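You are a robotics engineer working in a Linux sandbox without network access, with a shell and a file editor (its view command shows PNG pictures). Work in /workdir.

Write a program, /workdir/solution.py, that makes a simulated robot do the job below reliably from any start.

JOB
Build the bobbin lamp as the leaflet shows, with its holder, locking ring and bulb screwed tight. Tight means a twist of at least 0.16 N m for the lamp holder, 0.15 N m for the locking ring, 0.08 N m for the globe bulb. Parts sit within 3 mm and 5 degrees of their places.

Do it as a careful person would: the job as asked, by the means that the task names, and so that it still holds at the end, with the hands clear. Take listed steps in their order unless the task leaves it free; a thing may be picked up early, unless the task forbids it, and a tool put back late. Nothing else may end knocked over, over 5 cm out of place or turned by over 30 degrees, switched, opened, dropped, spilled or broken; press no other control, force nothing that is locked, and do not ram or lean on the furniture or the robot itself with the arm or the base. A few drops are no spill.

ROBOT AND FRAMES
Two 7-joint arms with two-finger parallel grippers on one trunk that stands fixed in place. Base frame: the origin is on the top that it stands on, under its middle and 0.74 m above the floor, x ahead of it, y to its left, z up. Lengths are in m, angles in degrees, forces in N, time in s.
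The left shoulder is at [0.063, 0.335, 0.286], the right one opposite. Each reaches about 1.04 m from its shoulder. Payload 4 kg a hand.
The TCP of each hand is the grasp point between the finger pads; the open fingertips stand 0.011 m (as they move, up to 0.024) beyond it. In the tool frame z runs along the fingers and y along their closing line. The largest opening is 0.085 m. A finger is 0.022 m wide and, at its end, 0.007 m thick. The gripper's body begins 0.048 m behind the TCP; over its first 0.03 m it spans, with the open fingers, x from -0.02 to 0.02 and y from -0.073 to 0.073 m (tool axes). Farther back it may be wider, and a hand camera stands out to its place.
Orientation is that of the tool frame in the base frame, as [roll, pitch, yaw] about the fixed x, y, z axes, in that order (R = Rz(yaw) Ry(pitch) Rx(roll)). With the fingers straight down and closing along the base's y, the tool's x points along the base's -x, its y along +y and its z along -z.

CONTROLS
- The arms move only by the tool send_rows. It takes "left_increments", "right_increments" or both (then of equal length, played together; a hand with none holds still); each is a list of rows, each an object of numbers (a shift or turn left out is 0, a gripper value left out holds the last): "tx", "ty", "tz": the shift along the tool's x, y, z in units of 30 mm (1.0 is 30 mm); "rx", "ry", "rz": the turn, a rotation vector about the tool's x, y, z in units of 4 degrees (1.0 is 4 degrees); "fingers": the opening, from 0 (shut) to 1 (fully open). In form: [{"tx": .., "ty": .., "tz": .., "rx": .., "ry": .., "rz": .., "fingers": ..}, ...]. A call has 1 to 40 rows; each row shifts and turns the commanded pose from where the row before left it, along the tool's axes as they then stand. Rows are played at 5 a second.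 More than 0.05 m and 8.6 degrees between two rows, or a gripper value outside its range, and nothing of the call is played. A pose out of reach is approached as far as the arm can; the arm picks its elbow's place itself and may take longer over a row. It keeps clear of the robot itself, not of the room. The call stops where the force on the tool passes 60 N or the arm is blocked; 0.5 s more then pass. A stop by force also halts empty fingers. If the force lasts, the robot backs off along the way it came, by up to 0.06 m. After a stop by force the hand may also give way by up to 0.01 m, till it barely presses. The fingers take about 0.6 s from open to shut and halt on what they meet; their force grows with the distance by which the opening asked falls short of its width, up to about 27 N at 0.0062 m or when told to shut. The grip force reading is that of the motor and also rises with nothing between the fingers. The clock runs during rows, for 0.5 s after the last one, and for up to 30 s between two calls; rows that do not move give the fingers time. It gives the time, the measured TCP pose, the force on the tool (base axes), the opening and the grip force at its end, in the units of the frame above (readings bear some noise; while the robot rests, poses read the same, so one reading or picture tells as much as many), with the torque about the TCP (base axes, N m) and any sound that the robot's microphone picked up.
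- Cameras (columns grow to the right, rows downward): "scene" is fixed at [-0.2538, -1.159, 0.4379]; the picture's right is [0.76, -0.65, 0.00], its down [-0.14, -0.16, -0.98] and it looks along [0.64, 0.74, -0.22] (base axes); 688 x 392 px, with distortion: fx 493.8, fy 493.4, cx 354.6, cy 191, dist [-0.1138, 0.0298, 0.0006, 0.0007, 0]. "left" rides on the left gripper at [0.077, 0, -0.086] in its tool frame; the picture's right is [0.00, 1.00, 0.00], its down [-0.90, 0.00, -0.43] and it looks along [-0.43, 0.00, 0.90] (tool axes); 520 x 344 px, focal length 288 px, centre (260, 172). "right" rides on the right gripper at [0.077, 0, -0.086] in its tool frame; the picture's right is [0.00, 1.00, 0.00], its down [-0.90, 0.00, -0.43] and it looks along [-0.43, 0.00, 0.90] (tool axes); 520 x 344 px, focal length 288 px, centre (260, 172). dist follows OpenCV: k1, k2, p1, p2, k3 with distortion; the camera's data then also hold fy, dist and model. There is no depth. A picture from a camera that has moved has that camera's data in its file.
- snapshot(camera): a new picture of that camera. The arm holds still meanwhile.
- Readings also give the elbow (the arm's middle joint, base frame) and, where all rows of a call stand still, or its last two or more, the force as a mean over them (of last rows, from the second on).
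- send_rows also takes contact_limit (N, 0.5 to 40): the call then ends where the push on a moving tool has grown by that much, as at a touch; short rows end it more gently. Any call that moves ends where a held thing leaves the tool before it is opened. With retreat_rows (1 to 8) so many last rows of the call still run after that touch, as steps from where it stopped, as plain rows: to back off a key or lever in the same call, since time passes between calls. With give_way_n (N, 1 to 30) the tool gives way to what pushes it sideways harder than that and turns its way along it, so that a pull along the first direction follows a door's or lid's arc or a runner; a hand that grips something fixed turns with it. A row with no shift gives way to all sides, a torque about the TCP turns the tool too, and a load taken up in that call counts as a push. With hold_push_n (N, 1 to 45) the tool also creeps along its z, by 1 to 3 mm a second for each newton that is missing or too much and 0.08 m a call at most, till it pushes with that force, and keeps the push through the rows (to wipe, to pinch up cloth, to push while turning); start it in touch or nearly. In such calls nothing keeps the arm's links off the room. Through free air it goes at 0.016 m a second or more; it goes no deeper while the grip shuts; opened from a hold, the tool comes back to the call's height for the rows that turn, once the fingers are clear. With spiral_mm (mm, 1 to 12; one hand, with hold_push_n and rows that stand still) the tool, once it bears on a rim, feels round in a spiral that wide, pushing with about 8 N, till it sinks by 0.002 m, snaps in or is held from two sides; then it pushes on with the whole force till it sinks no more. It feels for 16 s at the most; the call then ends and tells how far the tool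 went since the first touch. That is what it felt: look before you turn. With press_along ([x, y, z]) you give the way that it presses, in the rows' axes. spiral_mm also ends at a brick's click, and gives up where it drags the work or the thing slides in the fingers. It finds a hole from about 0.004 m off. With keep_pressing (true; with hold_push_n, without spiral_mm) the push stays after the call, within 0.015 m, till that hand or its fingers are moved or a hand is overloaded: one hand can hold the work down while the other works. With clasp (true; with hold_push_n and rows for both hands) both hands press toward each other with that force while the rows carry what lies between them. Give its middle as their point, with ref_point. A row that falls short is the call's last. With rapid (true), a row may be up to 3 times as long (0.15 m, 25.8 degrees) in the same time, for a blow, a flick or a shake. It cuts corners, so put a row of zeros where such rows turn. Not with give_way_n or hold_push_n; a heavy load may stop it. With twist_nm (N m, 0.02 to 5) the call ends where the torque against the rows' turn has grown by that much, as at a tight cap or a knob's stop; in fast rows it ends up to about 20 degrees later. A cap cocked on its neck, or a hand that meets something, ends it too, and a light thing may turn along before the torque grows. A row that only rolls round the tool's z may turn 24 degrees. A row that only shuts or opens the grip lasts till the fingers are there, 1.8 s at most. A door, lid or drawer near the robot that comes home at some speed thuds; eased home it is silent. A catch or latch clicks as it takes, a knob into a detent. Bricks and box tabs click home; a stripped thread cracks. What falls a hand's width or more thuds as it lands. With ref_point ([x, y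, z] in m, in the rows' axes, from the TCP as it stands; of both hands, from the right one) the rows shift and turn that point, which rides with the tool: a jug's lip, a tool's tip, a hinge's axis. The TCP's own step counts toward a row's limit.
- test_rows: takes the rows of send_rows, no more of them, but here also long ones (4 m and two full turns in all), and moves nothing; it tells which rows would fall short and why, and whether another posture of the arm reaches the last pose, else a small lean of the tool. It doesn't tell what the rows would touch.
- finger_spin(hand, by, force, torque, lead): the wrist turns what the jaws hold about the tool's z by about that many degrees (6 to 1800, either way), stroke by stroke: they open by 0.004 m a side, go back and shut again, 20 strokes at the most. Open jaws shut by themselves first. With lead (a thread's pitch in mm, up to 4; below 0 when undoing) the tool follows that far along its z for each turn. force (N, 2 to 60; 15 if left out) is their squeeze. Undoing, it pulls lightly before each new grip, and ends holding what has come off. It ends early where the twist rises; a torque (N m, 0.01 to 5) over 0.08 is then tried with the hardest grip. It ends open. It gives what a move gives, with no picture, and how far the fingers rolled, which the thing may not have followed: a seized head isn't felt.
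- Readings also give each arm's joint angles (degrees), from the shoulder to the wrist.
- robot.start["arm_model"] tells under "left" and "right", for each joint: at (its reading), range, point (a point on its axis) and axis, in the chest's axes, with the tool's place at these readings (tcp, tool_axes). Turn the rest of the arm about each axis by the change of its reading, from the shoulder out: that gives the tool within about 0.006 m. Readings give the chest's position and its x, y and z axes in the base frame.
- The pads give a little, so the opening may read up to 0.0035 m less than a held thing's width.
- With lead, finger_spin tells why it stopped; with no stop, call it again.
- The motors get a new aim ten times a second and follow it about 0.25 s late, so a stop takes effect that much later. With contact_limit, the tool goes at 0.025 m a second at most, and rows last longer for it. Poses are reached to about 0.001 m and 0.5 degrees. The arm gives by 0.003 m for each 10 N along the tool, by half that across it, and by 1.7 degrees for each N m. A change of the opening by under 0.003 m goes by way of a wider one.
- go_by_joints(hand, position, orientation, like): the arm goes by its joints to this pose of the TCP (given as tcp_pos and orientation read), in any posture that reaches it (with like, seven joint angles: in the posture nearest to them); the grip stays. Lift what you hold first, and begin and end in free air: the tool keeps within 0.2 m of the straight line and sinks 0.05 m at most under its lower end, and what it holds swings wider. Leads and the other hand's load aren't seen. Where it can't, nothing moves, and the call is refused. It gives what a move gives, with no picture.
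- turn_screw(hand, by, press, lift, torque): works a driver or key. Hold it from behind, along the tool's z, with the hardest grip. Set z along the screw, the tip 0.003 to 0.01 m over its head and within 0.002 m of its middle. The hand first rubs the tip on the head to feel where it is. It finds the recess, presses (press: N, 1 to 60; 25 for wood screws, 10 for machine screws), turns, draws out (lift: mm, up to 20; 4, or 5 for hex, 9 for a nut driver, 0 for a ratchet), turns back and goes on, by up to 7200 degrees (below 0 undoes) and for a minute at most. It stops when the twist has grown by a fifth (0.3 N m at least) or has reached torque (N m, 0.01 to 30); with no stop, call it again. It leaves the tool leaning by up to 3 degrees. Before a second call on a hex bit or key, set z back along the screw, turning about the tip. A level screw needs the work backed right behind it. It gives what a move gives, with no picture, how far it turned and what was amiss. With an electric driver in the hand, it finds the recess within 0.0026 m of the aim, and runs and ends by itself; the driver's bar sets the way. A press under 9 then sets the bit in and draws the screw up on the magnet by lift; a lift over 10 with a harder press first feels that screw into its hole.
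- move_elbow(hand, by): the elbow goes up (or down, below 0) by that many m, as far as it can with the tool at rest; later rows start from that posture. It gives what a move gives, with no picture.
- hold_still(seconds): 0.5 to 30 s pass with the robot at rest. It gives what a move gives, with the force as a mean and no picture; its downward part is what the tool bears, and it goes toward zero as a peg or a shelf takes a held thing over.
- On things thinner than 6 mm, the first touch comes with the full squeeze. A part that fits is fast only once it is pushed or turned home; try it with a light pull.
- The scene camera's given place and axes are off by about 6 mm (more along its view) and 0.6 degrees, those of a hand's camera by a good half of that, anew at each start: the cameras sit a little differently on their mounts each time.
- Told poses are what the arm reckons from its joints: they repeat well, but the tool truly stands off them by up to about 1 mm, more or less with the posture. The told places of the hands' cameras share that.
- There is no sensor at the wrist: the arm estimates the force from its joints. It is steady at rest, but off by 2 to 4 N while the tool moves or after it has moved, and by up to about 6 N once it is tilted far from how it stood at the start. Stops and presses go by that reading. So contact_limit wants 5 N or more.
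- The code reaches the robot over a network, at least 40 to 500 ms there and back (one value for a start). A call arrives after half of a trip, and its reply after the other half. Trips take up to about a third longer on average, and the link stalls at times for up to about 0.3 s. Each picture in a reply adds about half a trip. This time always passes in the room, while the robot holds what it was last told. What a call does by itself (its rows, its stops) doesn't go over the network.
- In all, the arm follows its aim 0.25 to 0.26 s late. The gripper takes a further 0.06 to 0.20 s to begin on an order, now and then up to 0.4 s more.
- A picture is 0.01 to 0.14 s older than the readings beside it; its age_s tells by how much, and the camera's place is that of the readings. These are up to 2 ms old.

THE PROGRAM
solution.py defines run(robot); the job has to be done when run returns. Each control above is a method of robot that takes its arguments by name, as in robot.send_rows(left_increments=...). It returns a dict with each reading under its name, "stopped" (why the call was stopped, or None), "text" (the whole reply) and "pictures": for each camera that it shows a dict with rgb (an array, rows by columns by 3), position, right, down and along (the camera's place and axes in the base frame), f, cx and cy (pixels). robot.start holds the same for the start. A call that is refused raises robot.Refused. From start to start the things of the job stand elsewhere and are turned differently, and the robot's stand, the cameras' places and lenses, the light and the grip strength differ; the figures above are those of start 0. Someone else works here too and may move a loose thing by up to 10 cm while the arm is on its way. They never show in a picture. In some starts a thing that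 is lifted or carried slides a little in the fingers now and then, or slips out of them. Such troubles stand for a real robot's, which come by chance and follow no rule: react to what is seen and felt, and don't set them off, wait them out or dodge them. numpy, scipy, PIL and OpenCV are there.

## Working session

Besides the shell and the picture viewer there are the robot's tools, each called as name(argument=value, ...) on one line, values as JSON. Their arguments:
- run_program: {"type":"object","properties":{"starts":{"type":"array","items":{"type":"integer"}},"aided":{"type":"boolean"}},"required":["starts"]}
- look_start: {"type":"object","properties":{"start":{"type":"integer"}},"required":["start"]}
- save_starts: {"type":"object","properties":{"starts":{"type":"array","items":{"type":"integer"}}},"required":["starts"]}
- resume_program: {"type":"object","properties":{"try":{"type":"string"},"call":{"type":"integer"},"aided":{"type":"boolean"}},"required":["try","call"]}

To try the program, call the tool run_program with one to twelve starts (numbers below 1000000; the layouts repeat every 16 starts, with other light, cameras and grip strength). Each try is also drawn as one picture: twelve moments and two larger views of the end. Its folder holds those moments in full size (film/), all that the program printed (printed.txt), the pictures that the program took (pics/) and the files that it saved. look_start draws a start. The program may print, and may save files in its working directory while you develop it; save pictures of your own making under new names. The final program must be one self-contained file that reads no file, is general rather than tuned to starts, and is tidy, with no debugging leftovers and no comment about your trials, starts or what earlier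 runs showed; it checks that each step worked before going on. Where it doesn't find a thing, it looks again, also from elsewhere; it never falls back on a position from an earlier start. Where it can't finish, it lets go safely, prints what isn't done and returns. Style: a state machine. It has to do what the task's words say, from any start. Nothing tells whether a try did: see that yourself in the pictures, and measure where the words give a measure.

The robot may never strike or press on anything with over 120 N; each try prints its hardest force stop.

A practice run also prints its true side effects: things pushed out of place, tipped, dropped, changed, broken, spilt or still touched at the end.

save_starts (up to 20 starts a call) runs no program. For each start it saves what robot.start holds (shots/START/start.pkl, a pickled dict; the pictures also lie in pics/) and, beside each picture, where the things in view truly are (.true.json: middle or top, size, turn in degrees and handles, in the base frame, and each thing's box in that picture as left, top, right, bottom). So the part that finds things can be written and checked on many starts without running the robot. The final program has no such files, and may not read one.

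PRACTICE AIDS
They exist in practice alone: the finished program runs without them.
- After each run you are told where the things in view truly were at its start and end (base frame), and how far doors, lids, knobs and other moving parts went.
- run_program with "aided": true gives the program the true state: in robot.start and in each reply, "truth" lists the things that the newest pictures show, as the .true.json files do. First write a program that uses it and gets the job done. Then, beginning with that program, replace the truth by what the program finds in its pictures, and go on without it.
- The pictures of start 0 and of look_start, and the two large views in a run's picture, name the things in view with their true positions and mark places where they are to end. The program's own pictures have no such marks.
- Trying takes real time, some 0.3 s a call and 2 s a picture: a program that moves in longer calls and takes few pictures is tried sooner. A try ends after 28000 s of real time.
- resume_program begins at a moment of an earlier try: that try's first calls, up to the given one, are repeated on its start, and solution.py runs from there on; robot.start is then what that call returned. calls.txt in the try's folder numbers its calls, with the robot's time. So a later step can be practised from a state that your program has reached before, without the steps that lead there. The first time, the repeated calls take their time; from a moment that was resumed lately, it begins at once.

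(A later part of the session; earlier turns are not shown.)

View /workdir/pics/scene_0.png

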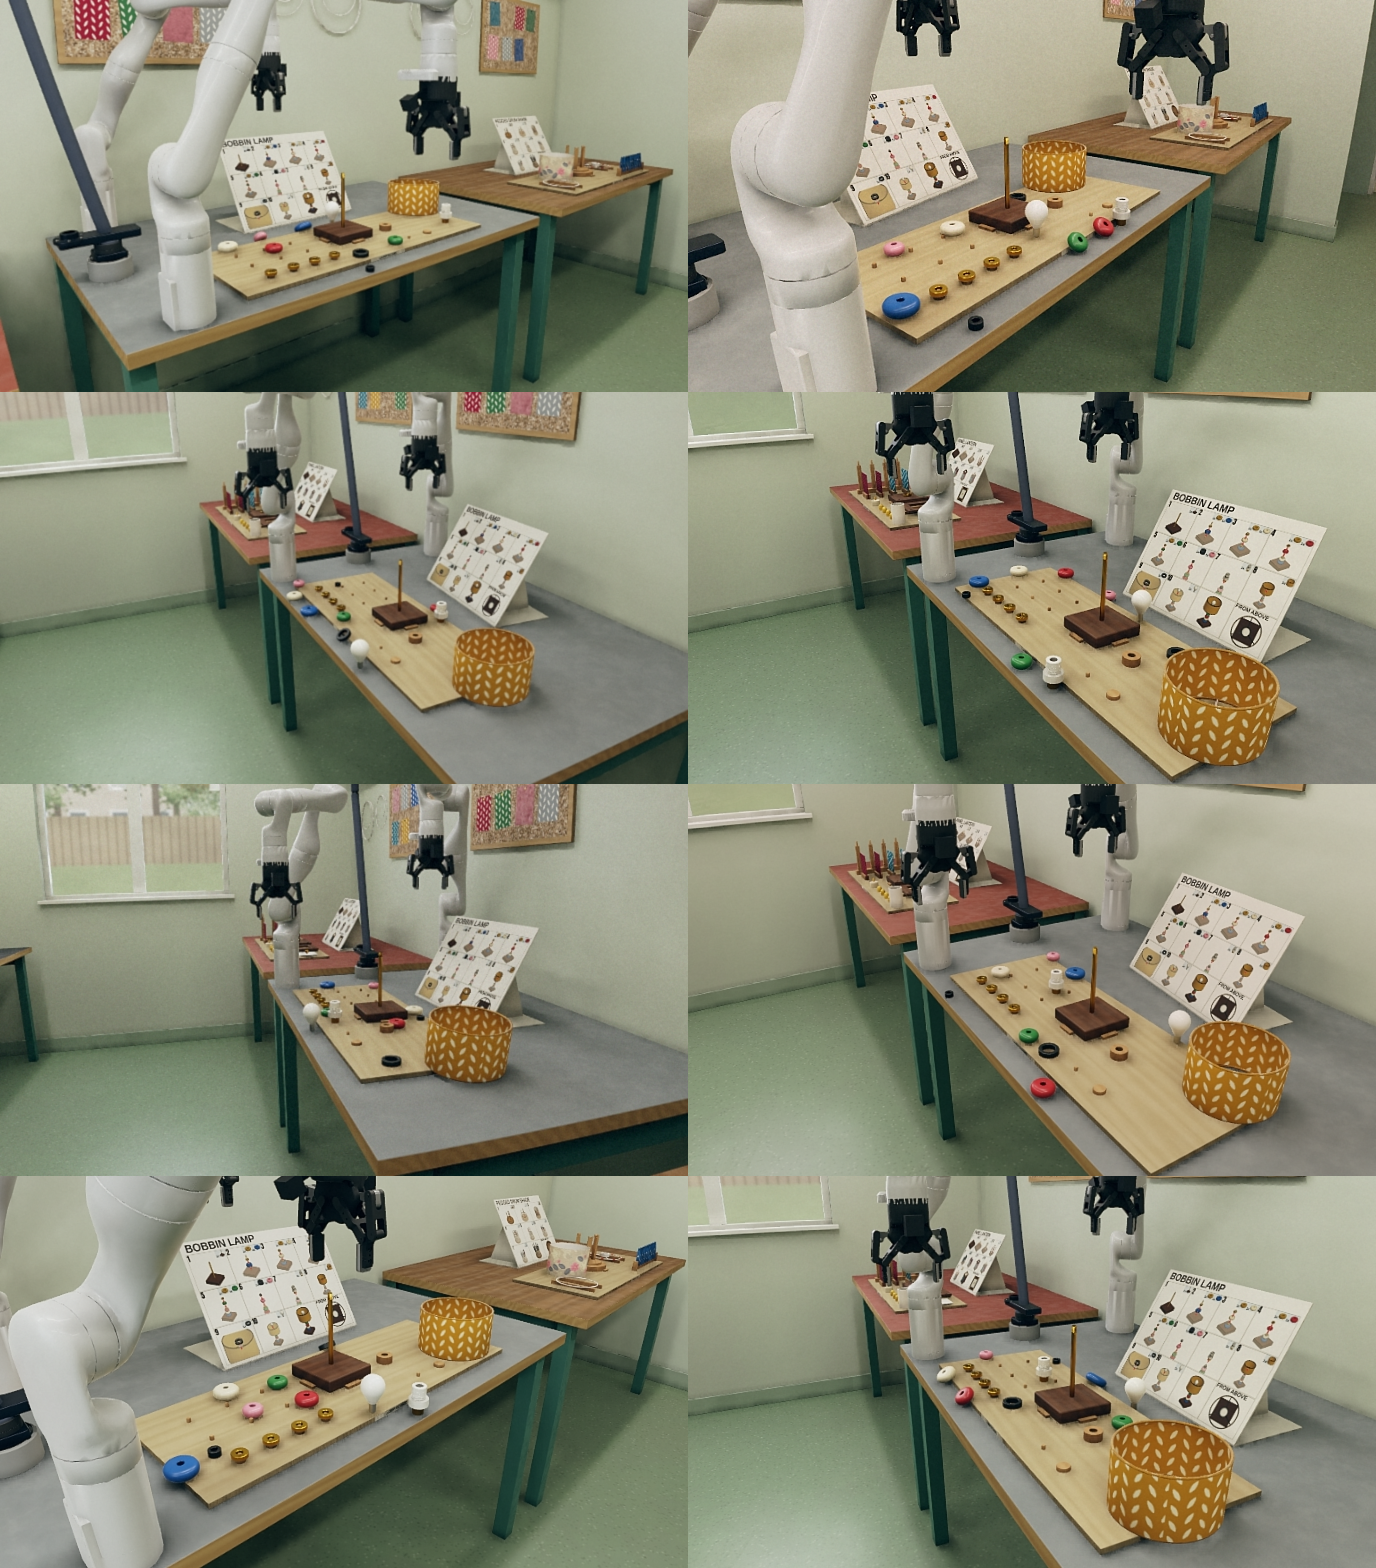

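View /workdir/pics/left_0.png

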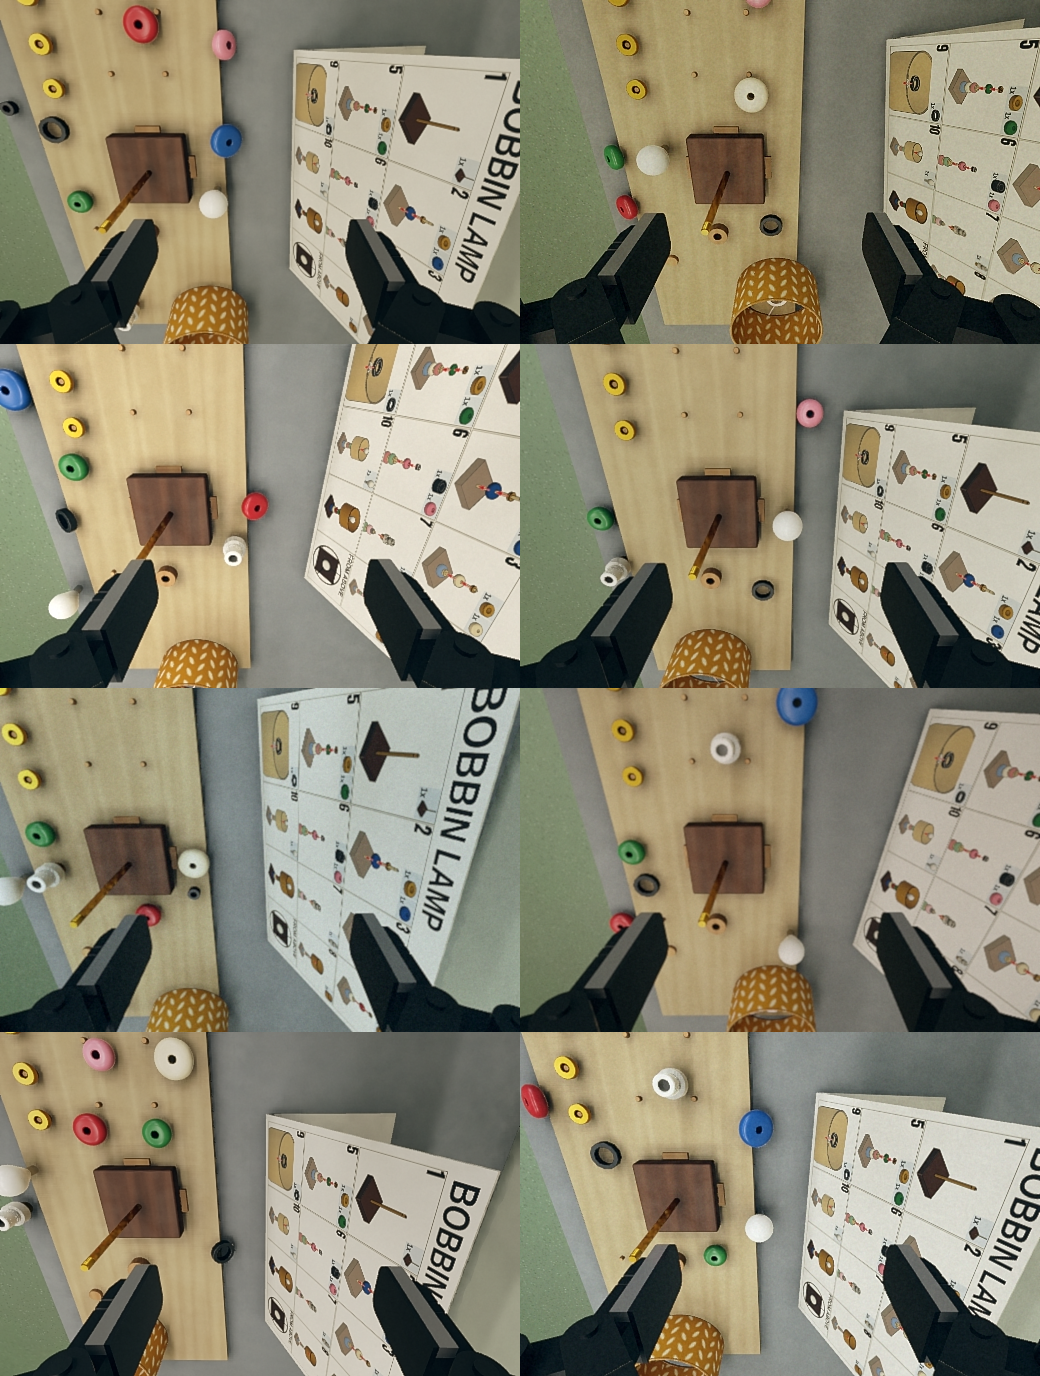

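```bash
cd /workdir; tail -n +120 /tmp/o.txt | grep -v "brass spacer .*0.024\] \[0.027, 0.027, 0.008\] 0.0 0" | grep -v "lamp plinth \[0.58, -0.151, 0.103\]" | grep -v "lamp board \[0.58, -0.181" | sed 's/wooden //; s/lamp //'
```

```text
--- 7 [1.411, -0.6338, 0.4419]
globe bulb [0.623, -0.021, 0.038] [0.045, 0.042, 0.075] 32.0 0 [0.0, 0.075]
holder [0.409, -0.132, 0.041] [0.038, 0.038, 0.058] -88.0 0 [0.012, 0.07]
leaflet [0.635, 0.154, 0.133] [0.42, 0.193, 0.265] -2.0 0 [0.0, 0.265]
leaf shade [0.941, -0.196, 0.061] [0.17, 0.17, 0.101] -41.0 0 [0.011, 0.112]
locking ring [0.513, -0.258, 0.018] [0.042, 0.042, 0.012] -134.0 0 [0.012, 0.024]
neck collar [0.307, -0.045, 0.018] [0.021, 0.021, 0.012] -112.0 0 [0.012, 0.024]
bobbin [0.192, -0.201, 0.022] [0.037, 0.037, 0.02] -140.0 0 [0.012, 0.032]
bobbin [0.286, -0.339, 0.019] [0.048, 0.048, 0.02] 78.0 33 [-0.005, 0.042]
bobbin [0.434, -0.34, 0.018] [0.044, 0.044, 0.02] 148.0 36 [-0.008, 0.045]
bobbin [0.472, -0.023, 0.019] [0.052, 0.052, 0.02] 28.0 31 [-0.008, 0.046]
bobbin [0.699, -0.105, 0.022] [0.041, 0.041, 0.02] -171.0 0 [0.012, 0.032]
--- 8 [1.238, -0.8483, 0.5445]
globe bulb [0.634, -0.35, 0.038] [0.045, 0.042, 0.075] -86.0 0 [0.0, 0.075]
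holder [0.519, -0.27, 0.041] [0.038, 0.038, 0.058] 110.0 0 [0.012, 0.07]
leaflet [0.499, 0.164, 0.133] [0.42, 0.193, 0.265] -2.0 0 [0.0, 0.265]
leaf shade [0.975, -0.135, 0.061] [0.17, 0.17, 0.101] 69.0 0 [0.011, 0.112]
locking ring [0.861, -0.302, 0.018] [0.042, 0.042, 0.012] 44.0 0 [0.012, 0.024]
neck collar [0.339, -0.064, 0.018] [0.021, 0.021, 0.012] -169.0 0 [0.012, 0.024]
bobbin [0.197, -0.187, 0.022] [0.044, 0.044, 0.02] 55.0 0 [0.012, 0.032]
bobbin [0.26, -0.019, 0.016] [0.041, 0.041, 0.02] 125.0 34 [-0.007, 0.04]
bobbin [0.528, -0.343, 0.016] [0.037, 0.037, 0.02] -77.0 35 [-0.005, 0.036]
bobbin [0.537, -0.04, 0.022] [0.048, 0.048, 0.02] -177.0 0 [0.012, 0.032]
bobbin [0.694, -0.081, 0.022] [0.052, 0.052, 0.02] -114.0 0 [0.012, 0.032]
--- 9 [1.4061, -0.718, 0.4518]
globe bulb [0.737, -0.043, 0.05] [0.045, 0.042, 0.075] -7.0 0 [0.012, 0.087]
holder [0.701, -0.316, 0.041] [0.038, 0.038, 0.058] -19.0 0 [0.012, 0.07]
leaflet [0.58, 0.172, 0.133] [0.42, 0.193, 0.265] 6.0 0 [0.0, 0.265]
leaf shade [0.973, -0.11, 0.061] [0.17, 0.17, 0.101] -107.0 8 [-0.005, 0.127]
locking ring [0.789, -0.152, 0.018] [0.042, 0.042, 0.012] -74.0 0 [0.012, 0.024]
neck collar [0.6, -0.367, 0.006] [0.021, 0.021, 0.012] 68.0 0 [0.0, 0.012]
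bobbin [0.182, -0.212, 0.022] [0.052, 0.052, 0.02] 38.0 0 [0.012, 0.032]
bobbin [0.331, -0.146, 0.022] [0.041, 0.041, 0.02] -101.0 0 [0.012, 0.032]
bobbin [0.517, -0.249, 0.022] [0.037, 0.037, 0.02] -140.0 0 [0.012, 0.032]
bobbin [0.54, -0.022, 0.018] [0.048, 0.048, 0.02] -65.0 31 [-0.007, 0.043]
bobbin [0.604, -0.27, 0.022] [0.044, 0.044, 0.02] 154.0 0 [0.012, 0.032]
--- 10 [-0.0438, -0.829, 0.4823]
globe bulb [0.788, -0.148, 0.05] [0.045, 0.042, 0.075] -85.0 0 [0.012, 0.087]
holder [0.485, -0.109, 0.041] [0.038, 0.038, 0.058] -93.0 0 [0.012, 0.07]
leaflet [0.693, 0.158, 0.133] [0.42, 0.193, 0.265] 8.0 0 [0.0, 0.265]
leaf shade [0.932, -0.121, 0.061] [0.17, 0.17, 0.101] -85.0 0 [0.011, 0.112]
locking ring [0.733, -0.265, 0.018] [0.042, 0.042, 0.012] -139.0 0 [0.012, 0.024]
neck collar [0.46, -0.318, 0.018] [0.021, 0.021, 0.012] -93.0 0 [0.012, 0.024]
bobbin [0.185, -0.295, 0.022] [0.048, 0.048, 0.02] -76.0 0 [0.012, 0.032]
bobbin [0.24, -0.189, 0.022] [0.037, 0.037, 0.02] 136.0 0 [0.012, 0.032]
bobbin [0.398, -0.075, 0.022] [0.052, 0.052, 0.02] -68.0 0 [0.012, 0.032]
bobbin [0.48, -0.015, 0.015] [0.041, 0.041, 0.02] 128.0 27 [-0.006, 0.036]
bobbin [0.64, -0.038, 0.022] [0.044, 0.044, 0.02] 107.0 0 [0.012, 0.032]
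--- 11 [1.0681, -0.879, 0.5243]
globe bulb [0.68, -0.165, 0.05] [0.045, 0.042, 0.075] 78.0 0 [0.012, 0.087]
holder [0.884, -0.26, 0.041] [0.038, 0.038, 0.058] -167.0 0 [0.012, 0.07]
leaflet [0.518, 0.167, 0.133] [0.42, 0.193, 0.265] -17.0 0 [0.0, 0.265]
leaf shade [0.893, -0.067, 0.061] [0.17, 0.17, 0.101] -128.0 0 [0.011, 0.112]
locking ring [0.764, -0.357, 0.006] [0.042, 0.042, 0.012] -53.0 0 [0.0, 0.012]
neck collar [0.337, -0.033, 0.018] [0.021, 0.021, 0.012] -105.0 0 [0.012, 0.024]
bobbin [0.195, -0.216, 0.022] [0.037, 0.037, 0.02] -1.0 0 [0.012, 0.032]
bobbin [0.254, -0.339, 0.018] [0.048, 0.048, 0.02] 126.0 33 [-0.008, 0.045]
bobbin [0.397, -0.075, 0.022] [0.041, 0.041, 0.02] 166.0 0 [0.012, 0.032]
bobbin [0.469, -0.175, 0.022] [0.044, 0.044, 0.02] -92.0 0 [0.012, 0.032]
bobbin [0.558, -0.033, 0.022] [0.052, 0.052, 0.02] 85.0 0 [0.012, 0.032]
--- 12 [1.3257, -0.7035, 0.5484]
globe bulb [0.536, -0.046, 0.05] [0.045, 0.042, 0.075] 102.0 0 [0.012, 0.087]
holder [0.582, -0.33, 0.041] [0.038, 0.038, 0.058] 108.0 0 [0.012, 0.07]
leaflet [0.561, 0.142, 0.133] [0.42, 0.193, 0.265] 6.0 0 [0.0, 0.265]
leaf shade [0.92, -0.064, 0.06] [0.17, 0.17, 0.101] -99.0 7 [-0.005, 0.125]
locking ring [0.824, -0.258, 0.018] [0.042, 0.042, 0.012] -95.0 0 [0.012, 0.024]
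neck collar [0.212, -0.105, 0.018] [0.021, 0.021, 0.012] -55.0 0 [0.012, 0.024]
bobbin [0.195, -0.163, 0.022] [0.048, 0.048, 0.02] -99.0 0 [0.012, 0.032]
bobbin [0.296, -0.117, 0.022] [0.044, 0.044, 0.02] 58.0 0 [0.012, 0.032]
bobbin [0.405, -0.328, 0.022] [0.037, 0.037, 0.02] -71.0 0 [0.012, 0.032]
bobbin [0.46, -0.02, 0.018] [0.052, 0.052, 0.02] -68.0 26 [-0.006, 0.042]
bobbin [0.516, -0.353, 0.01] [0.041, 0.041, 0.02] -147.0 0 [0.0, 0.02]
--- 13 [-0.0696, -0.841, 0.414]
globe bulb [0.537, -0.274, 0.05] [0.045, 0.042, 0.075] 22.0 0 [0.012, 0.087]
holder [0.524, 0.043, 0.019] [0.038, 0.038, 0.058] -1.0 102 [-0.012, 0.051]
leaf shade [0.903, -0.272, 0.061] [0.17, 0.17, 0.101] -131.0 0 [0.011, 0.112]
locking ring [0.69, -0.153, 0.018] [0.042, 0.042, 0.012] -109.0 0 [0.012, 0.024]
neck collar [0.636, -0.317, 0.018] [0.021, 0.021, 0.012] 50.0 0 [0.012, 0.024]
bobbin [0.172, -0.273, 0.019] [0.052, 0.052, 0.02] -9.0 30 [-0.004, 0.042]
bobbin [0.181, -0.109, 0.022] [0.037, 0.037, 0.02] 5.0 0 [0.012, 0.032]
bobbin [0.302, -0.036, 0.022] [0.041, 0.041, 0.02] -12.0 0 [0.012, 0.032]
bobbin [0.391, -0.1, 0.022] [0.048, 0.048, 0.02] -4.0 0 [0.012, 0.032]
bobbin [0.488, -0.341, 0.017] [0.044, 0.044, 0.02] 0.0 33 [-0.003, 0.038]
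--- 14 [1.3818, -1.1463, 0.681]
globe bulb [0.466, -0.171, 0.05] [0.045, 0.042, 0.075] 177.0 0 [0.012, 0.087]
holder [0.748, -0.076, 0.041] [0.038, 0.038, 0.058] -21.0 0 [0.012, 0.07]
leaflet [0.699, 0.163, 0.133] [0.42, 0.193, 0.265] -11.0 0 [0.0, 0.265]
leaf shade [0.964, -0.174, 0.061] [0.17, 0.17, 0.101] -73.0 0 [0.011, 0.112]
locking ring [0.538, -0.301, 0.018] [0.042, 0.042, 0.012] 51.0 0 [0.012, 0.024]
neck collar [0.381, -0.037, 0.018] [0.021, 0.021, 0.012] -160.0 0 [0.012, 0.024]
bobbin [0.189, -0.081, 0.022] [0.037, 0.037, 0.02] 99.0 0 [0.012, 0.032]
bobbin [0.311, -0.086, 0.022] [0.052, 0.052, 0.02] 20.0 0 [0.012, 0.032]
bobbin [0.42, -0.328, 0.022] [0.048, 0.048, 0.02] -94.0 0 [0.012, 0.032]
bobbin [0.514, -0.045, 0.022] [0.041, 0.041, 0.02] 178.0 0 [0.012, 0.032]
bobbin [0.638, -0.012, 0.015] [0.044, 0.044, 0.02] 85.0 20 [-0.004, 0.033]
--- 15 [1.3124, -0.7876, 0.471]
globe bulb [0.528, -0.289, 0.05] [0.045, 0.042, 0.075] -32.0 0 [0.012, 0.087]
holder [0.872, -0.321, 0.041] [0.038, 0.038, 0.058] -155.0 0 [0.012, 0.07]
leaflet [0.541, 0.169, 0.133] [0.42, 0.193, 0.265] -12.0 0 [0.0, 0.265]
leaf shade [0.958, -0.074, 0.058] [0.17, 0.17, 0.101] -149.0 6 [-0.002, 0.119]
locking ring [0.62, -0.263, 0.018] [0.042, 0.042, 0.012] -150.0 0 [0.012, 0.024]
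neck collar [0.556, -0.053, 0.018] [0.021, 0.021, 0.012] -20.0 0 [0.012, 0.024]
bobbin [0.212, -0.264, 0.022] [0.044, 0.044, 0.02] -45.0 0 [0.012, 0.032]
bobbin [0.225, -0.117, 0.022] [0.048, 0.048, 0.02] 64.0 0 [0.012, 0.032]
bobbin [0.244, -0.02, 0.016] [0.037, 0.037, 0.02] 41.0 37 [-0.008, 0.04]
bobbin [0.361, -0.09, 0.022] [0.041, 0.041, 0.02] -8.0 2 [0.012, 0.033]
bobbin [0.398, -0.016, 0.016] [0.052, 0.052, 0.02] -175.0 22 [-0.004, 0.037]
```

View /workdir/pics/scene_1.png

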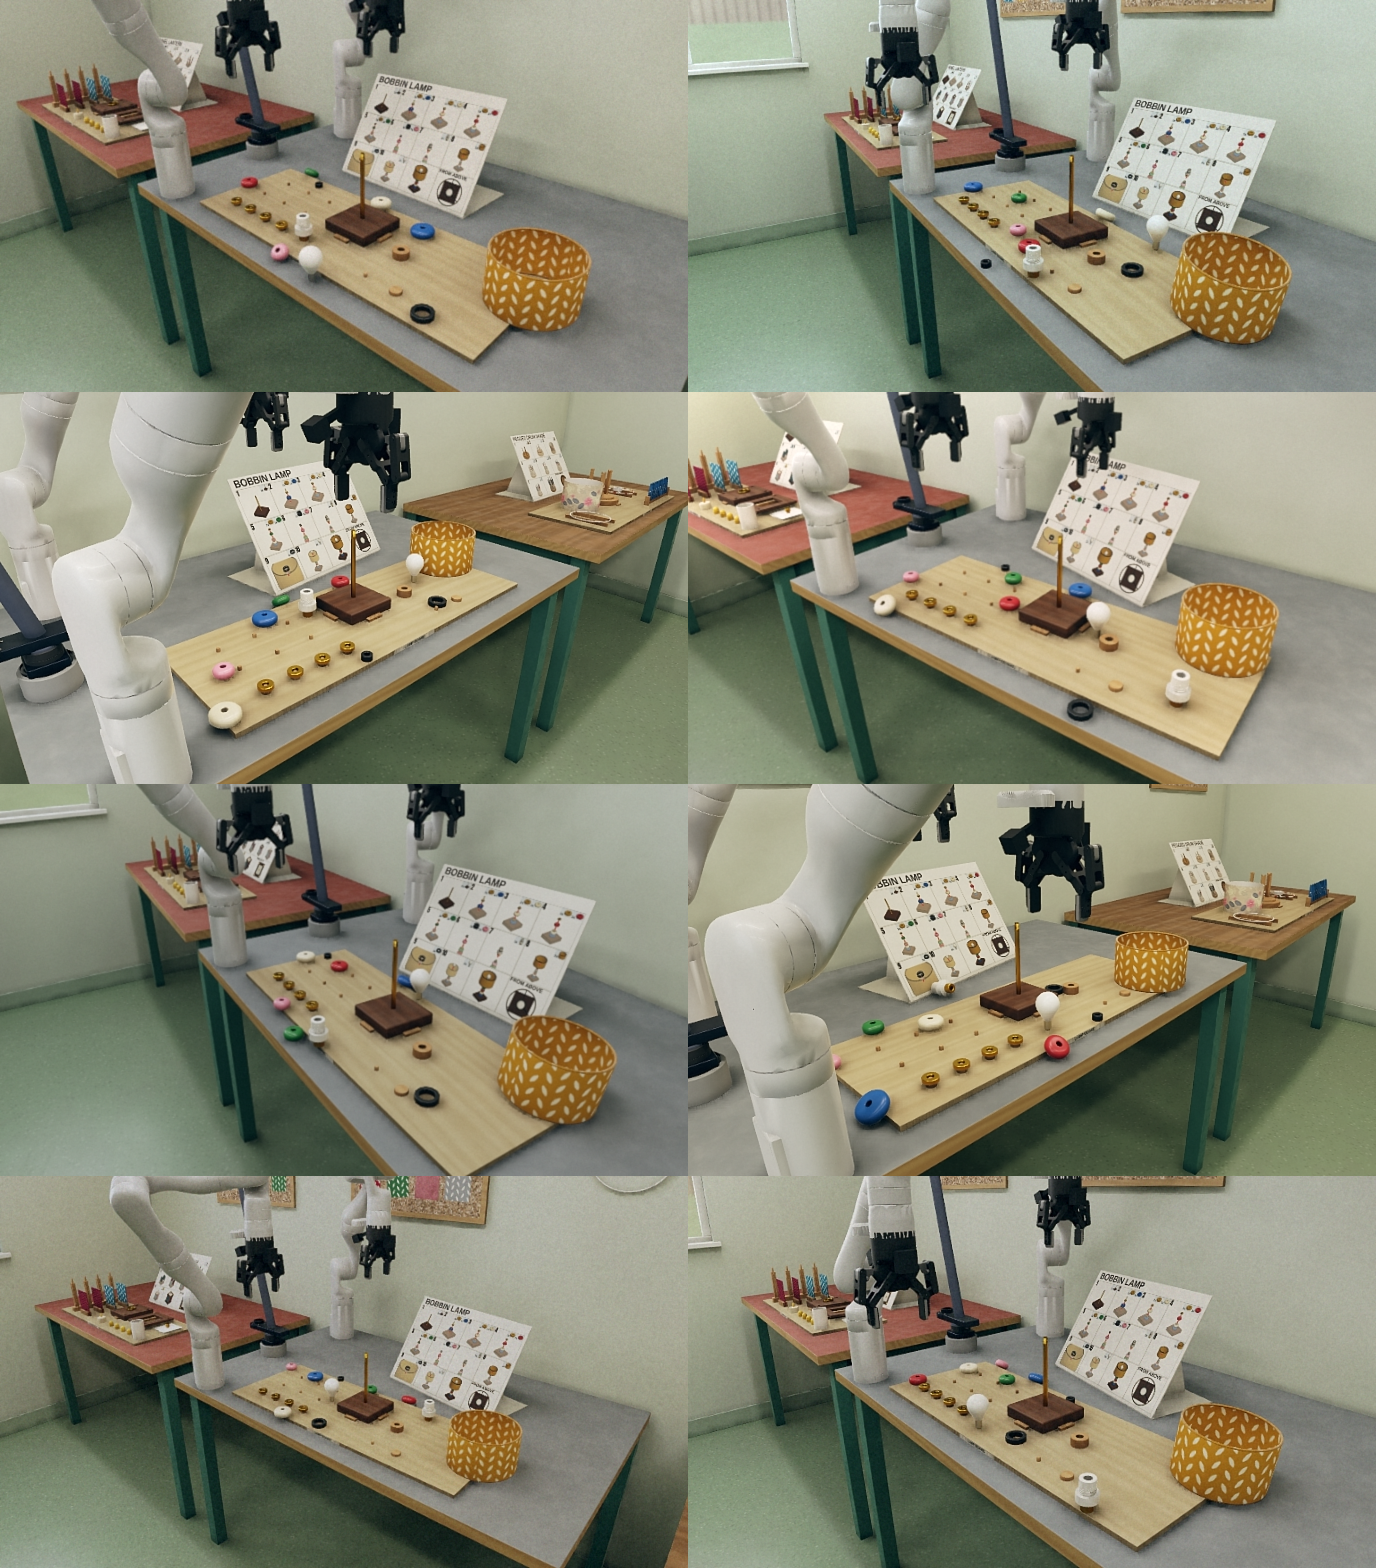

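```bash
mkdir -p /workdir/dev; cd /workdir; cat > dev/base0.py <<'E'
import numpy as np, cv2, time, pickle
from scipy.spatial.transform import Rotation as Rot
def rpy(o): return Rot.from_euler('xyz',o,degrees=True).as_matrix()
def torpy(R): return Rot.from_matrix(R).as_euler('xyz',degrees=True).tolist()
def Rz(a): return Rot.from_euler('z',a,degrees=True).as_matrix()
DOWN=np.diag([-1.,1,-1])
CAMP=np.array([0.077,0,-0.086]); 
_al=np.array([-0.43,0,0.903]);_al/=np.linalg.norm(_al)
CAMR=np.column_stack([[0,1,0],np.cross(_al,[0,1,0]),_al])
def lookpose(eye,target,down):
    a=np.array(target,float)-eye;a/=np.linalg.norm(a)
    d=np.array(down,float);d=d-a*(d@a);d/=np.linalg.norm(d)
    Rc=np.column_stack([np.cross(d,a),d,a]);R=Rc@CAMR.T
    return np.array(eye)-R@CAMP,R
class A:
    def __init__(s,robot,h):
        s.r=robot;s.h=h;s.upd(robot.start);s.p=s.mp.copy();s.R=s.mR.copy()
    def upd(s,o):
        s.o=o;s.mp=np.array(o[s.h+'_tcp_pos']);s.mR=rpy(o[s.h+'_orientation'])
    def rows(s,p,R,step=0.04,ang=8):
        p=np.array(p,float);rv=Rot.from_matrix(s.R.T@R).as_rotvec()
        n=max(1,int(np.ceil(max(np.linalg.norm(p-s.p)/step,np.degrees(np.linalg.norm(rv))/ang))))
        out=[];Rc=s.R
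        for i in range(n):
            t=Rc.T@(p-s.p)/n/0.03;r=np.degrees(rv)/n/4
            out.append(dict(tx=t[0],ty=t[1],tz=t[2],rx=r[0],ry=r[1],rz=r[2]));Rc=Rc@Rot.from_rotvec(rv/n).as_matrix()
        return [{k:float(v) for k,v in r.items()} for r in out]
    def go(s,p,R=None,f=None,step=0.04,ang=8,**k):
        R=s.R if R is None else R
        rows=s.rows(p,R,step,ang)
        if f is not None: rows[0]['fingers']=f
        for i in range(0,len(rows),40):
            o=s.r.send_rows(**{s.h+'_increments':rows[i:i+40]},**k);s.upd(o)
            if o['stopped']: print('STOP',o['stopped']);s.p=s.mp.copy();s.R=s.mR.copy();return o
        s.p=np.array(p,float);s.R=R
        return o
    def joints(s,p,R,like=None):
        k={} if like is None else dict(like=like)
        o=s.r.go_by_joints(hand=s.h,position=[float(x) for x in p],orientation=torpy(R),**k);s.upd(o);s.p=s.mp.copy();s.R=s.mR.copy();return o
E
cat dev/base0.py - > solution.py <<'E'
def run(robot):
    L=A(robot,'left');R=A(robot,'right')
    t=time.time()
    o=L.go([0.35,0.35,0.40])
    print(time.time()-t,o['text'],o.keys(),o['pictures'].keys())
    o=R.go([0.55,-0.35,0.35],Rz(-90)@DOWN)
    print(o['text'])
    o=robot.snapshot(camera='right'); print(o['text'])
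    n=np.array([0,-0.89,0.45])
    c=np.array([0.605,0.15,0.135]);up=np.array([0,0.45,0.89])
    for tgt,d in [(c,0.34),(c+[-0.11,0,0]+0.06*up,0.2),(c+[0.11,0,0]+0.06*up,0.2),(c+[0.11,0,0]-0.03*up,0.2),(c+[-0.11,0,0]-0.03*up,0.2)]:
        nn=np.array([0,-0.72,0.69])
        p,Q=lookpose(tgt+nn*d,tgt,[0,0,1])
        print(p,torpy(Q))
        print(robot.test_rows(right_increments=R.rows(p,Q)[:40])['text'])
        o=R.go(p,Q);print(o['text'])
        robot.snapshot(camera='right')
E
```

```text
(no output)
```

run_program(starts=[0], aided=true)

```text
start 0: the program ran to its end; ended at 27 s after 18 calls; force stops 0; side effects: none; picture: runs/003_start0/film.png
truly, at the start (base frame, m): wooden bobbin middle [0.533, -0.025, 0.02], turned 65.0 degrees; brass spacer middle [0.45, -0.276, 0.024], turned 0.0 degrees; wooden bobbin middle [0.28, -0.048, 0.022], turned 160.0 degrees; brass spacer middle [0.39, -0.276, 0.024], turned 0.0 degrees; wooden bobbin middle [0.366, -0.133, 0.022], turned 138.0 degrees; brass spacer middle [0.33, -0.276, 0.024], turned 0.0 degrees; wooden bobbin middle [0.646, -0.29, 0.022], turned -61.0 degrees; brass spacer middle [0.27, -0.276, 0.024], turned 0.0 degrees; wooden bobbin middle [0.391, -0.022, 0.017], turned -178.0 degrees; neck collar middle [0.483, -0.368, 0.006], turned 142.0 degrees; leaf shade middle [0.943, -0.08, 0.06], turned -38.0 degrees; lamp holder middle [0.911, -0.246, 0.041], turned 13.0 degrees; locking ring middle [0.515, -0.299, 0.018], turned 40.0 degrees; globe bulb middle [0.624, -0.046, 0.05], turned 8.0 degrees; lamp leaflet middle [0.605, 0.181, 0.133], turned 2.0 degrees; lamp plinth middle [0.58, -0.151, 0.103], turned 0.0 degrees
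truly, at the end (base frame, m): wooden bobbin middle [0.533, -0.025, 0.02], turned 65.0 degrees; brass spacer middle [0.45, -0.276, 0.024], turned 0.0 degrees; wooden bobbin middle [0.28, -0.048, 0.022], turned 160.0 degrees; brass spacer middle [0.39, -0.276, 0.024], turned 0.0 degrees; wooden bobbin middle [0.366, -0.133, 0.022], turned 138.0 degrees; brass spacer middle [0.33, -0.276, 0.024], turned 0.0 degrees; wooden bobbin middle [0.646, -0.29, 0.022], turned -61.0 degrees; brass spacer middle [0.27, -0.276, 0.024], turned 0.0 degrees; wooden bobbin middle [0.391, -0.022, 0.017], turned -178.0 degrees; neck collar middle [0.483, -0.368, 0.006], turned 142.0 degrees; leaf shade middle [0.943, -0.08, 0.06], turned -38.0 degrees; lamp holder middle [0.911, -0.246, 0.041], turned 13.0 degrees; locking ring middle [0.515, -0.299, 0.018], turned 40.0 degrees; globe bulb middle [0.624, -0.046, 0.05], turned 8.0 degrees; lamp plinth middle [0.58, -0.151, 0.103], turned 0.0 degrees; lamp board middle [0.58, -0.181, 0.015], turned 0.0 degrees
, 42.9, 93.2, 3.7, 90.2, 175.0]
left_elbow: [0.046, 0.356, 0.7059]
right_tcp_pos: [0.3944, 0.0725, 0.2508]
right_orientation: [179.9, 20.6, -55.5]
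right_contact_force: [-0.3, -0.2, -0.1]
right_moment: [-0.12, -0.19, -0.03]
right_gripper_width: 0.0851
right_grasp_force: 0.1
right_joint angles: [71.3, 39.3, 60.1, 81.9, -52.8, 87.2, -63.2]
right_elbow: [0.1547, -0.0759, 0.6082]
right joints allow a turn about the tool's z of: [120.0, -260.0]
the left upper arm leant on something, up to 8 N
chest position: [0.0001, 0.0, 0.2858]
chest axes: [[1.0, 0.0, 0.0], [0.0, 1.0, 0.0001], [0.0, -0.0001, 1.0]]
stops so far: 1
[0.715      0.09497957 0.19316867] [180.0, 20.75553017325969, -90.0]
every row is in reach
clock: 23.3
left_tcp_pos: [0.3582, 0.3278, 0.3969]
left_orientation: [179.4, 0.0, -179.5]
left_contact_force: [3.3, 0.5, -0.5]
left_moment: [0.11, 0.28, 0.03]
left_gripper_width: 0.0851
left_grasp_force: 0.0
left_joint angles: [47.4, -4.6, 43.0, 93.2, 3.7, 90.2, 175.0]
left_elbow: [0.0451, 0.356, 0.7059]
right_tcp_pos: [0.4184, 0.0389, 0.1706]
right_orientation: [-180.0, 20.7, -55.5]
right_contact_force: [-1.0, 0.0, 1.3]
right_moment: [-0.17, -0.13, 0.11]
right_gripper_width: 0.0851
right_grasp_force: 0.0
right_joint angles: [65.7, 44.5, 57.0, 89.5, -56.8, 80.2, -51.5]
right_elbow: [0.1909, -0.0609, 0.5822]
right joints allow a turn about the tool's z of: [130.0, -320.0]
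the left upper arm leant on something, up to 9 N
chest position: [0.0001, 0.0, 0.2858]
chest axes: [[1.0, 0.0, 0.0], [0.0, 1.0, 0.0001], [0.0, -0.0001, 1.0]]
stops so far: 1
[0.495      0.09497957 0.19316867] [180.0, 20.75553017325969, -90.0]
every row is in reach
clock: 26.6
left_tcp_pos: [0.3582, 0.3276, 0.3969]
left_orientation: [179.5, 0.0, -179.5]
left_contact_force: [2.7, -0.4, -0.6]
left_moment: [0.1, 0.23, -0.05]
left_gripper_width: 0.0851
left_grasp_force: 0.0
left_joint angles: [47.4, -4.5, 43.0, 93.2, 3.6, 90.2, 175.1]
left_elbow: [0.0461, 0.3559, 0.706]
right_tcp_pos: [0.2355, -0.086, 0.1704]
right_orientation: [-179.8, 20.6, -55.5]
right_contact_force: [-0.5, 0.8, 0.1]
right_moment: [-0.08, -0.04, -0.01]
right_gripper_width: 0.0851
right_grasp_force: 0.0
right_joint angles: [89.1, 19.5, 71.1, 130.5, -46.0, 59.3, -43.7]
right_elbow: [0.072, -0.1841, 0.68]
right joints allow a turn about the tool's z of: [170.0, -240.0]
the left upper arm leant on something, up to 6 N
chest position: [0.0001, 0.0, 0.2858]
chest axes: [[1.0, 0.0, 0.0], [0.0, 1.0, 0.0], [0.0, 0.0, 1.0]]
stops so far: 1
```

```bash
cd /workdir; ls runs/003_start0 runs/003_start0/pics; head -75 runs/003_start0/printed.txt; cat runs/003_start0/calls.txt | cut -c1-200
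```

```text
runs/003_start0:
calls.txt
film
film.png
pics
printed.txt
solution.py

runs/003_start0/pics:
000_left.json
000_left.png
000_right.json
000_right.png
000_scene.json
000_scene.png
004_right.json
004_right.png
008_right.json
008_right.png
011_right.json
011_right.png
015_right.json
015_right.png
018_right.json
018_right.png
022_right.json
022_right.png
STOP stopped in row 9 (left hand): the arm was blocked (upper arm on something outside); the commanded pose is now the measured one
4.004512310028076 clock: 4.6
left_tcp_pos: [0.3582, 0.3284, 0.3968]
left_orientation: [179.5, -0.1, -179.5]
left_contact_force: [2.0, -1.5, 0.2]
left_moment: [0.36, 0.18, -0.07]
left_gripper_width: 0.0851
left_grasp_force: 0.2
left_joint angles: [47.6, -4.6, 43.3, 93.3, 3.6, 90.1, 175.1]
left_elbow: [0.046, 0.356, 0.7059]
right_tcp_pos: [0.5078, -0.5337, 0.2982]
right_orientation: [180.0, 0.1, -180.0]
right_contact_force: [-0.5, -0.5, -1.2]
right_moment: [0.07, -0.15, 0.01]
right_gripper_width: 0.0851
right_grasp_force: 0.0
right_joint angles: [0.7, 29.1, 42.8, 75.9, -19.5, 82.3, -139.0]
right_elbow: [0.2679, -0.334, 0.652]
left joints allow a turn about the tool's z of: [0.0, -350.0]
the left upper arm leant on something, up to 30 N
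chest position: [0.0001, 0.0, 0.2858]
chest axes: [[1.0, 0.0, 0.0001], [0.0, 1.0, 0.0001], [-0.0001, -0.0001, 1.0]]
stops so far: 1
stopped in row 9 (left hand): the arm was blocked (upper arm on something outside); the commanded pose is now the measured one dict_keys(['stopped', 'text', 'clock', 'left_tcp_pos', 'left_orientation', 'left_contact_force', 'left_moment', 'left_gripper_width', 'left_grasp_force', 'left_joint angles', 'left_elbow', 'right_tcp_pos', 'right_orientation', 'right_contact_force', 'right_moment', 'right_gripper_width', 'right_grasp_force', 'right_joint angles', 'right_elbow', "left joints allow a turn about the tool's z of", 'the left upper arm leant on something, up to 30 N', 'chest position', 'chest axes', 'stops so far', 'stopped in row 9 (left hand)', 'truth', 'pictures']) dict_keys([])
clock: 7.6
left_tcp_pos: [0.3583, 0.328, 0.397]
left_orientation: [179.4, 0.0, -179.5]
left_contact_force: [1.7, -0.9, -0.3]
left_moment: [0.27, 0.13, -0.17]
left_gripper_width: 0.0851
left_grasp_force: 0.0
left_joint angles: [47.4, -4.6, 43.0, 93.2, 3.7, 90.2, 175.0]
left_elbow: [0.046, 0.356, 0.7059]
right_tcp_pos: [0.5327, -0.4202, 0.3295]
right_orientation: [-179.9, 0.3, 124.6]
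right_contact_force: [0.8, -1.7, -0.3]
right_moment: [0.29, 0.15, 0.07]
right_gripper_width: 0.0851
right_grasp_force: 0.0
right_joint angles: [27.2, 59.0, 113.2, 74.1, -62.8, 117.4, -175.1]
right_elbow: [0.3898, -0.177, 0.498]
right hand out of reach, approached as far as the arm can: row 8 (row 8: joint 6, 7 at its end (1 is at the shoulder); short by 0.01 m and 4.0 degrees)
right joints allow a turn about the tool's z of: [0.0, -360.0]
the left upper arm leant on something, up to 9 N
chest position: [0.0001, 0.0, 0.2858]
chest axes: [[1.0, 0.0001, 0.0], [-0.0001, 1.0, 0.0001], [0.0, -0.0001, 1.0]]
stops so far: 1
taken
[0.605      0.00767957 0.31646867] [180.0, 20.75553017325969, -90.0]
every row is in reach
clock: 14.2
left_tcp_pos: [0.3583, 0.3279, 0.397]
left_orientation: [179.5, 0.0, -179.5]
left_contact_force: [1.4, -1.1, 0.2]
left_moment: [0.27, 0.11, -0.03]
left_gripper_width: 0.0851
left_grasp_force: 0.0
left_joint angles: [47.4, -4.6, 43.0, 93.2, 3.6, 90.2, 175.0]
left_elbow: [0.046, 0.356, 0.7059]
right_tcp_pos: [0.3754, -0.0944, 0.2946]
right_orientation: [-179.9, 20.6, -55.6]
right_contact_force: [0.5, -1.1, 0.2]
right_moment: [0.15, -0.1, 0.03]
right_gripper_width: 0.0851
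right_grasp_force: 0.1
right_joint angles: [69.1, 24.7, 69.6, 96.7, -39.7, 88.8, -48.4]
right_elbow: [0.1339, -0.164, 0.666]
right joints allow a turn about the tool's z of: [150.0, -240.0]
the left upper arm leant on something, up to 6 N
chest position: [0.0001, 0.0, 0.2858]
chest axes: [[1.0, 0.0, 0.0], [0.0, 1.0, 0.0001], [0.0, -0.0001, 1.0]]
stops so far: 1
[0.495      0.13547957 0.27326867] [180.0, 20.75553017325969, -90.0]
every row is in reach
clock: 17.2
1 4.6 s send_rows
2 7.6 s send_rows
3 8.0 s snapshot
4 8.7 s test_rows
5 14.2 s send_rows
6 14.7 s snapshot
7 15.3 s test_rows
8 17.2 s send_rows
9 17.7 s snapshot
10 18.3 s test_rows
11 20.6 s send_rows
12 21.1 s snapshot
13 21.8 s test_rows
14 23.3 s send_rows
15 23.7 s snapshot
16 24.4 s test_rows
17 26.6 s send_rows
18 27.0 s snapshot
```

View /workdir/runs/003_start0/film.png

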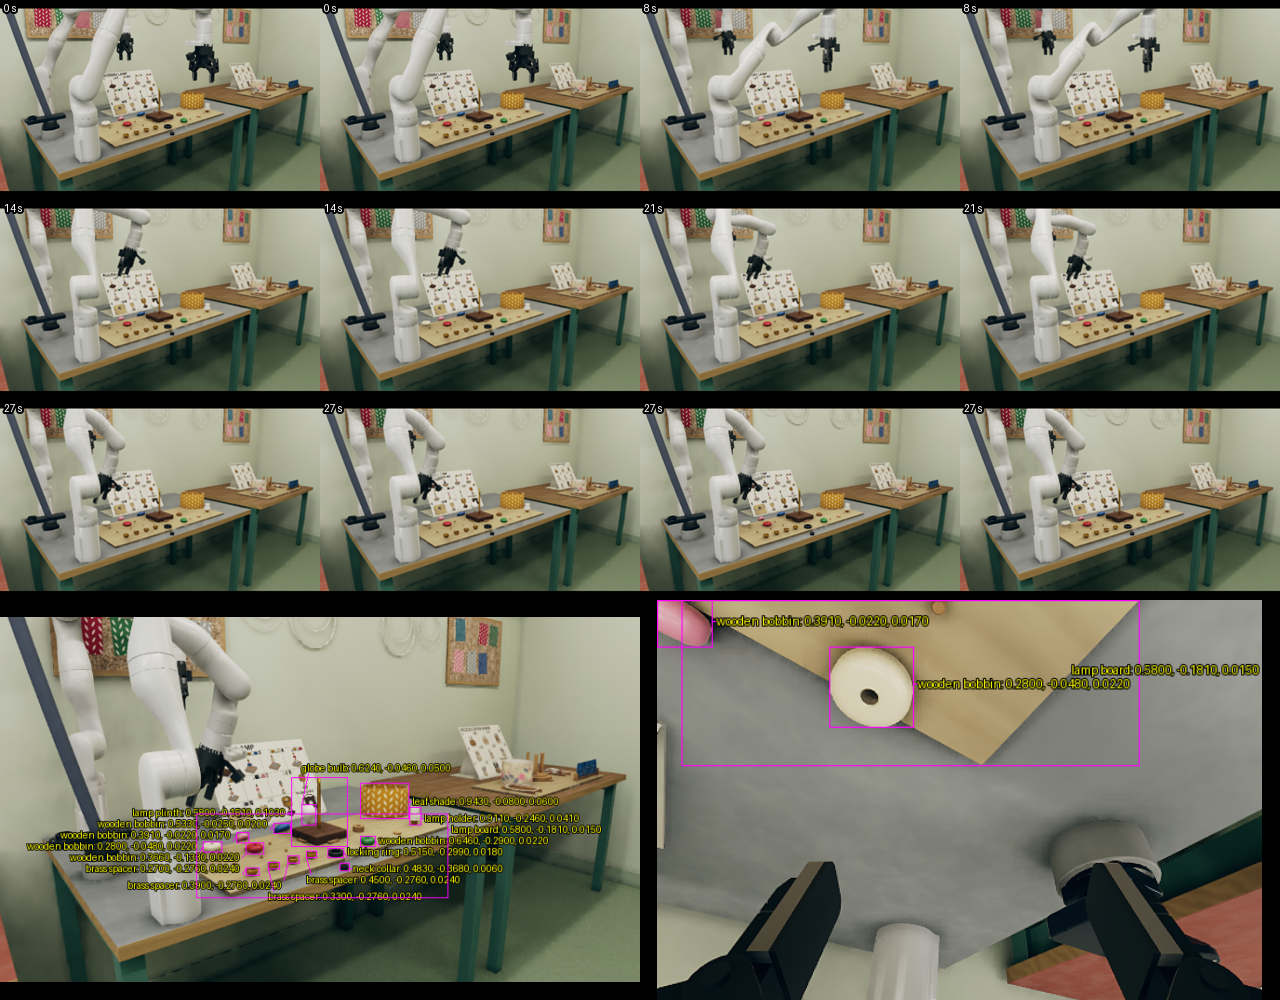

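```bash
cd /workdir; python3 - <<'E'
s=open('dev/base0.py').read()
s=s.replace("if o['stopped']: print('STOP',o['stopped'])","if o['stopped'] or 'out of reach' in o['text']: print('STOP',o['text'])")
open('dev/base0.py','w').write(s)
E
cat dev/base0.py - > solution.py <<'E'
def run(robot):
    L=A(robot,'left');R=A(robot,'right')
    o=L.go([0.40,0.17,0.58])
    print(o['text'])
    o=R.go([0.55,-0.30,0.35],Rz(90)@DOWN)
    c=np.array([0.605,0.15,0.135]);up=np.array([0,0.45,0.89])
    for tgt,d in [(c,0.36),(c+[-0.11,0,0]+0.06*up,0.22),(c+[0.11,0,0]+0.06*up,0.22),(c+[0.11,0,0]-0.03*up,0.22),(c+[-0.11,0,0]-0.03*up,0.22)]:
        nn=np.array([0,-0.72,0.69])
        p,Q=lookpose(tgt+nn*d,tgt,[0,0,1])
        o=R.go(p,Q,f=1);print(o['right_tcp_pos'],o['right_joint angles'])
        robot.snapshot(camera='right')
E
```

```text
(no output)
```

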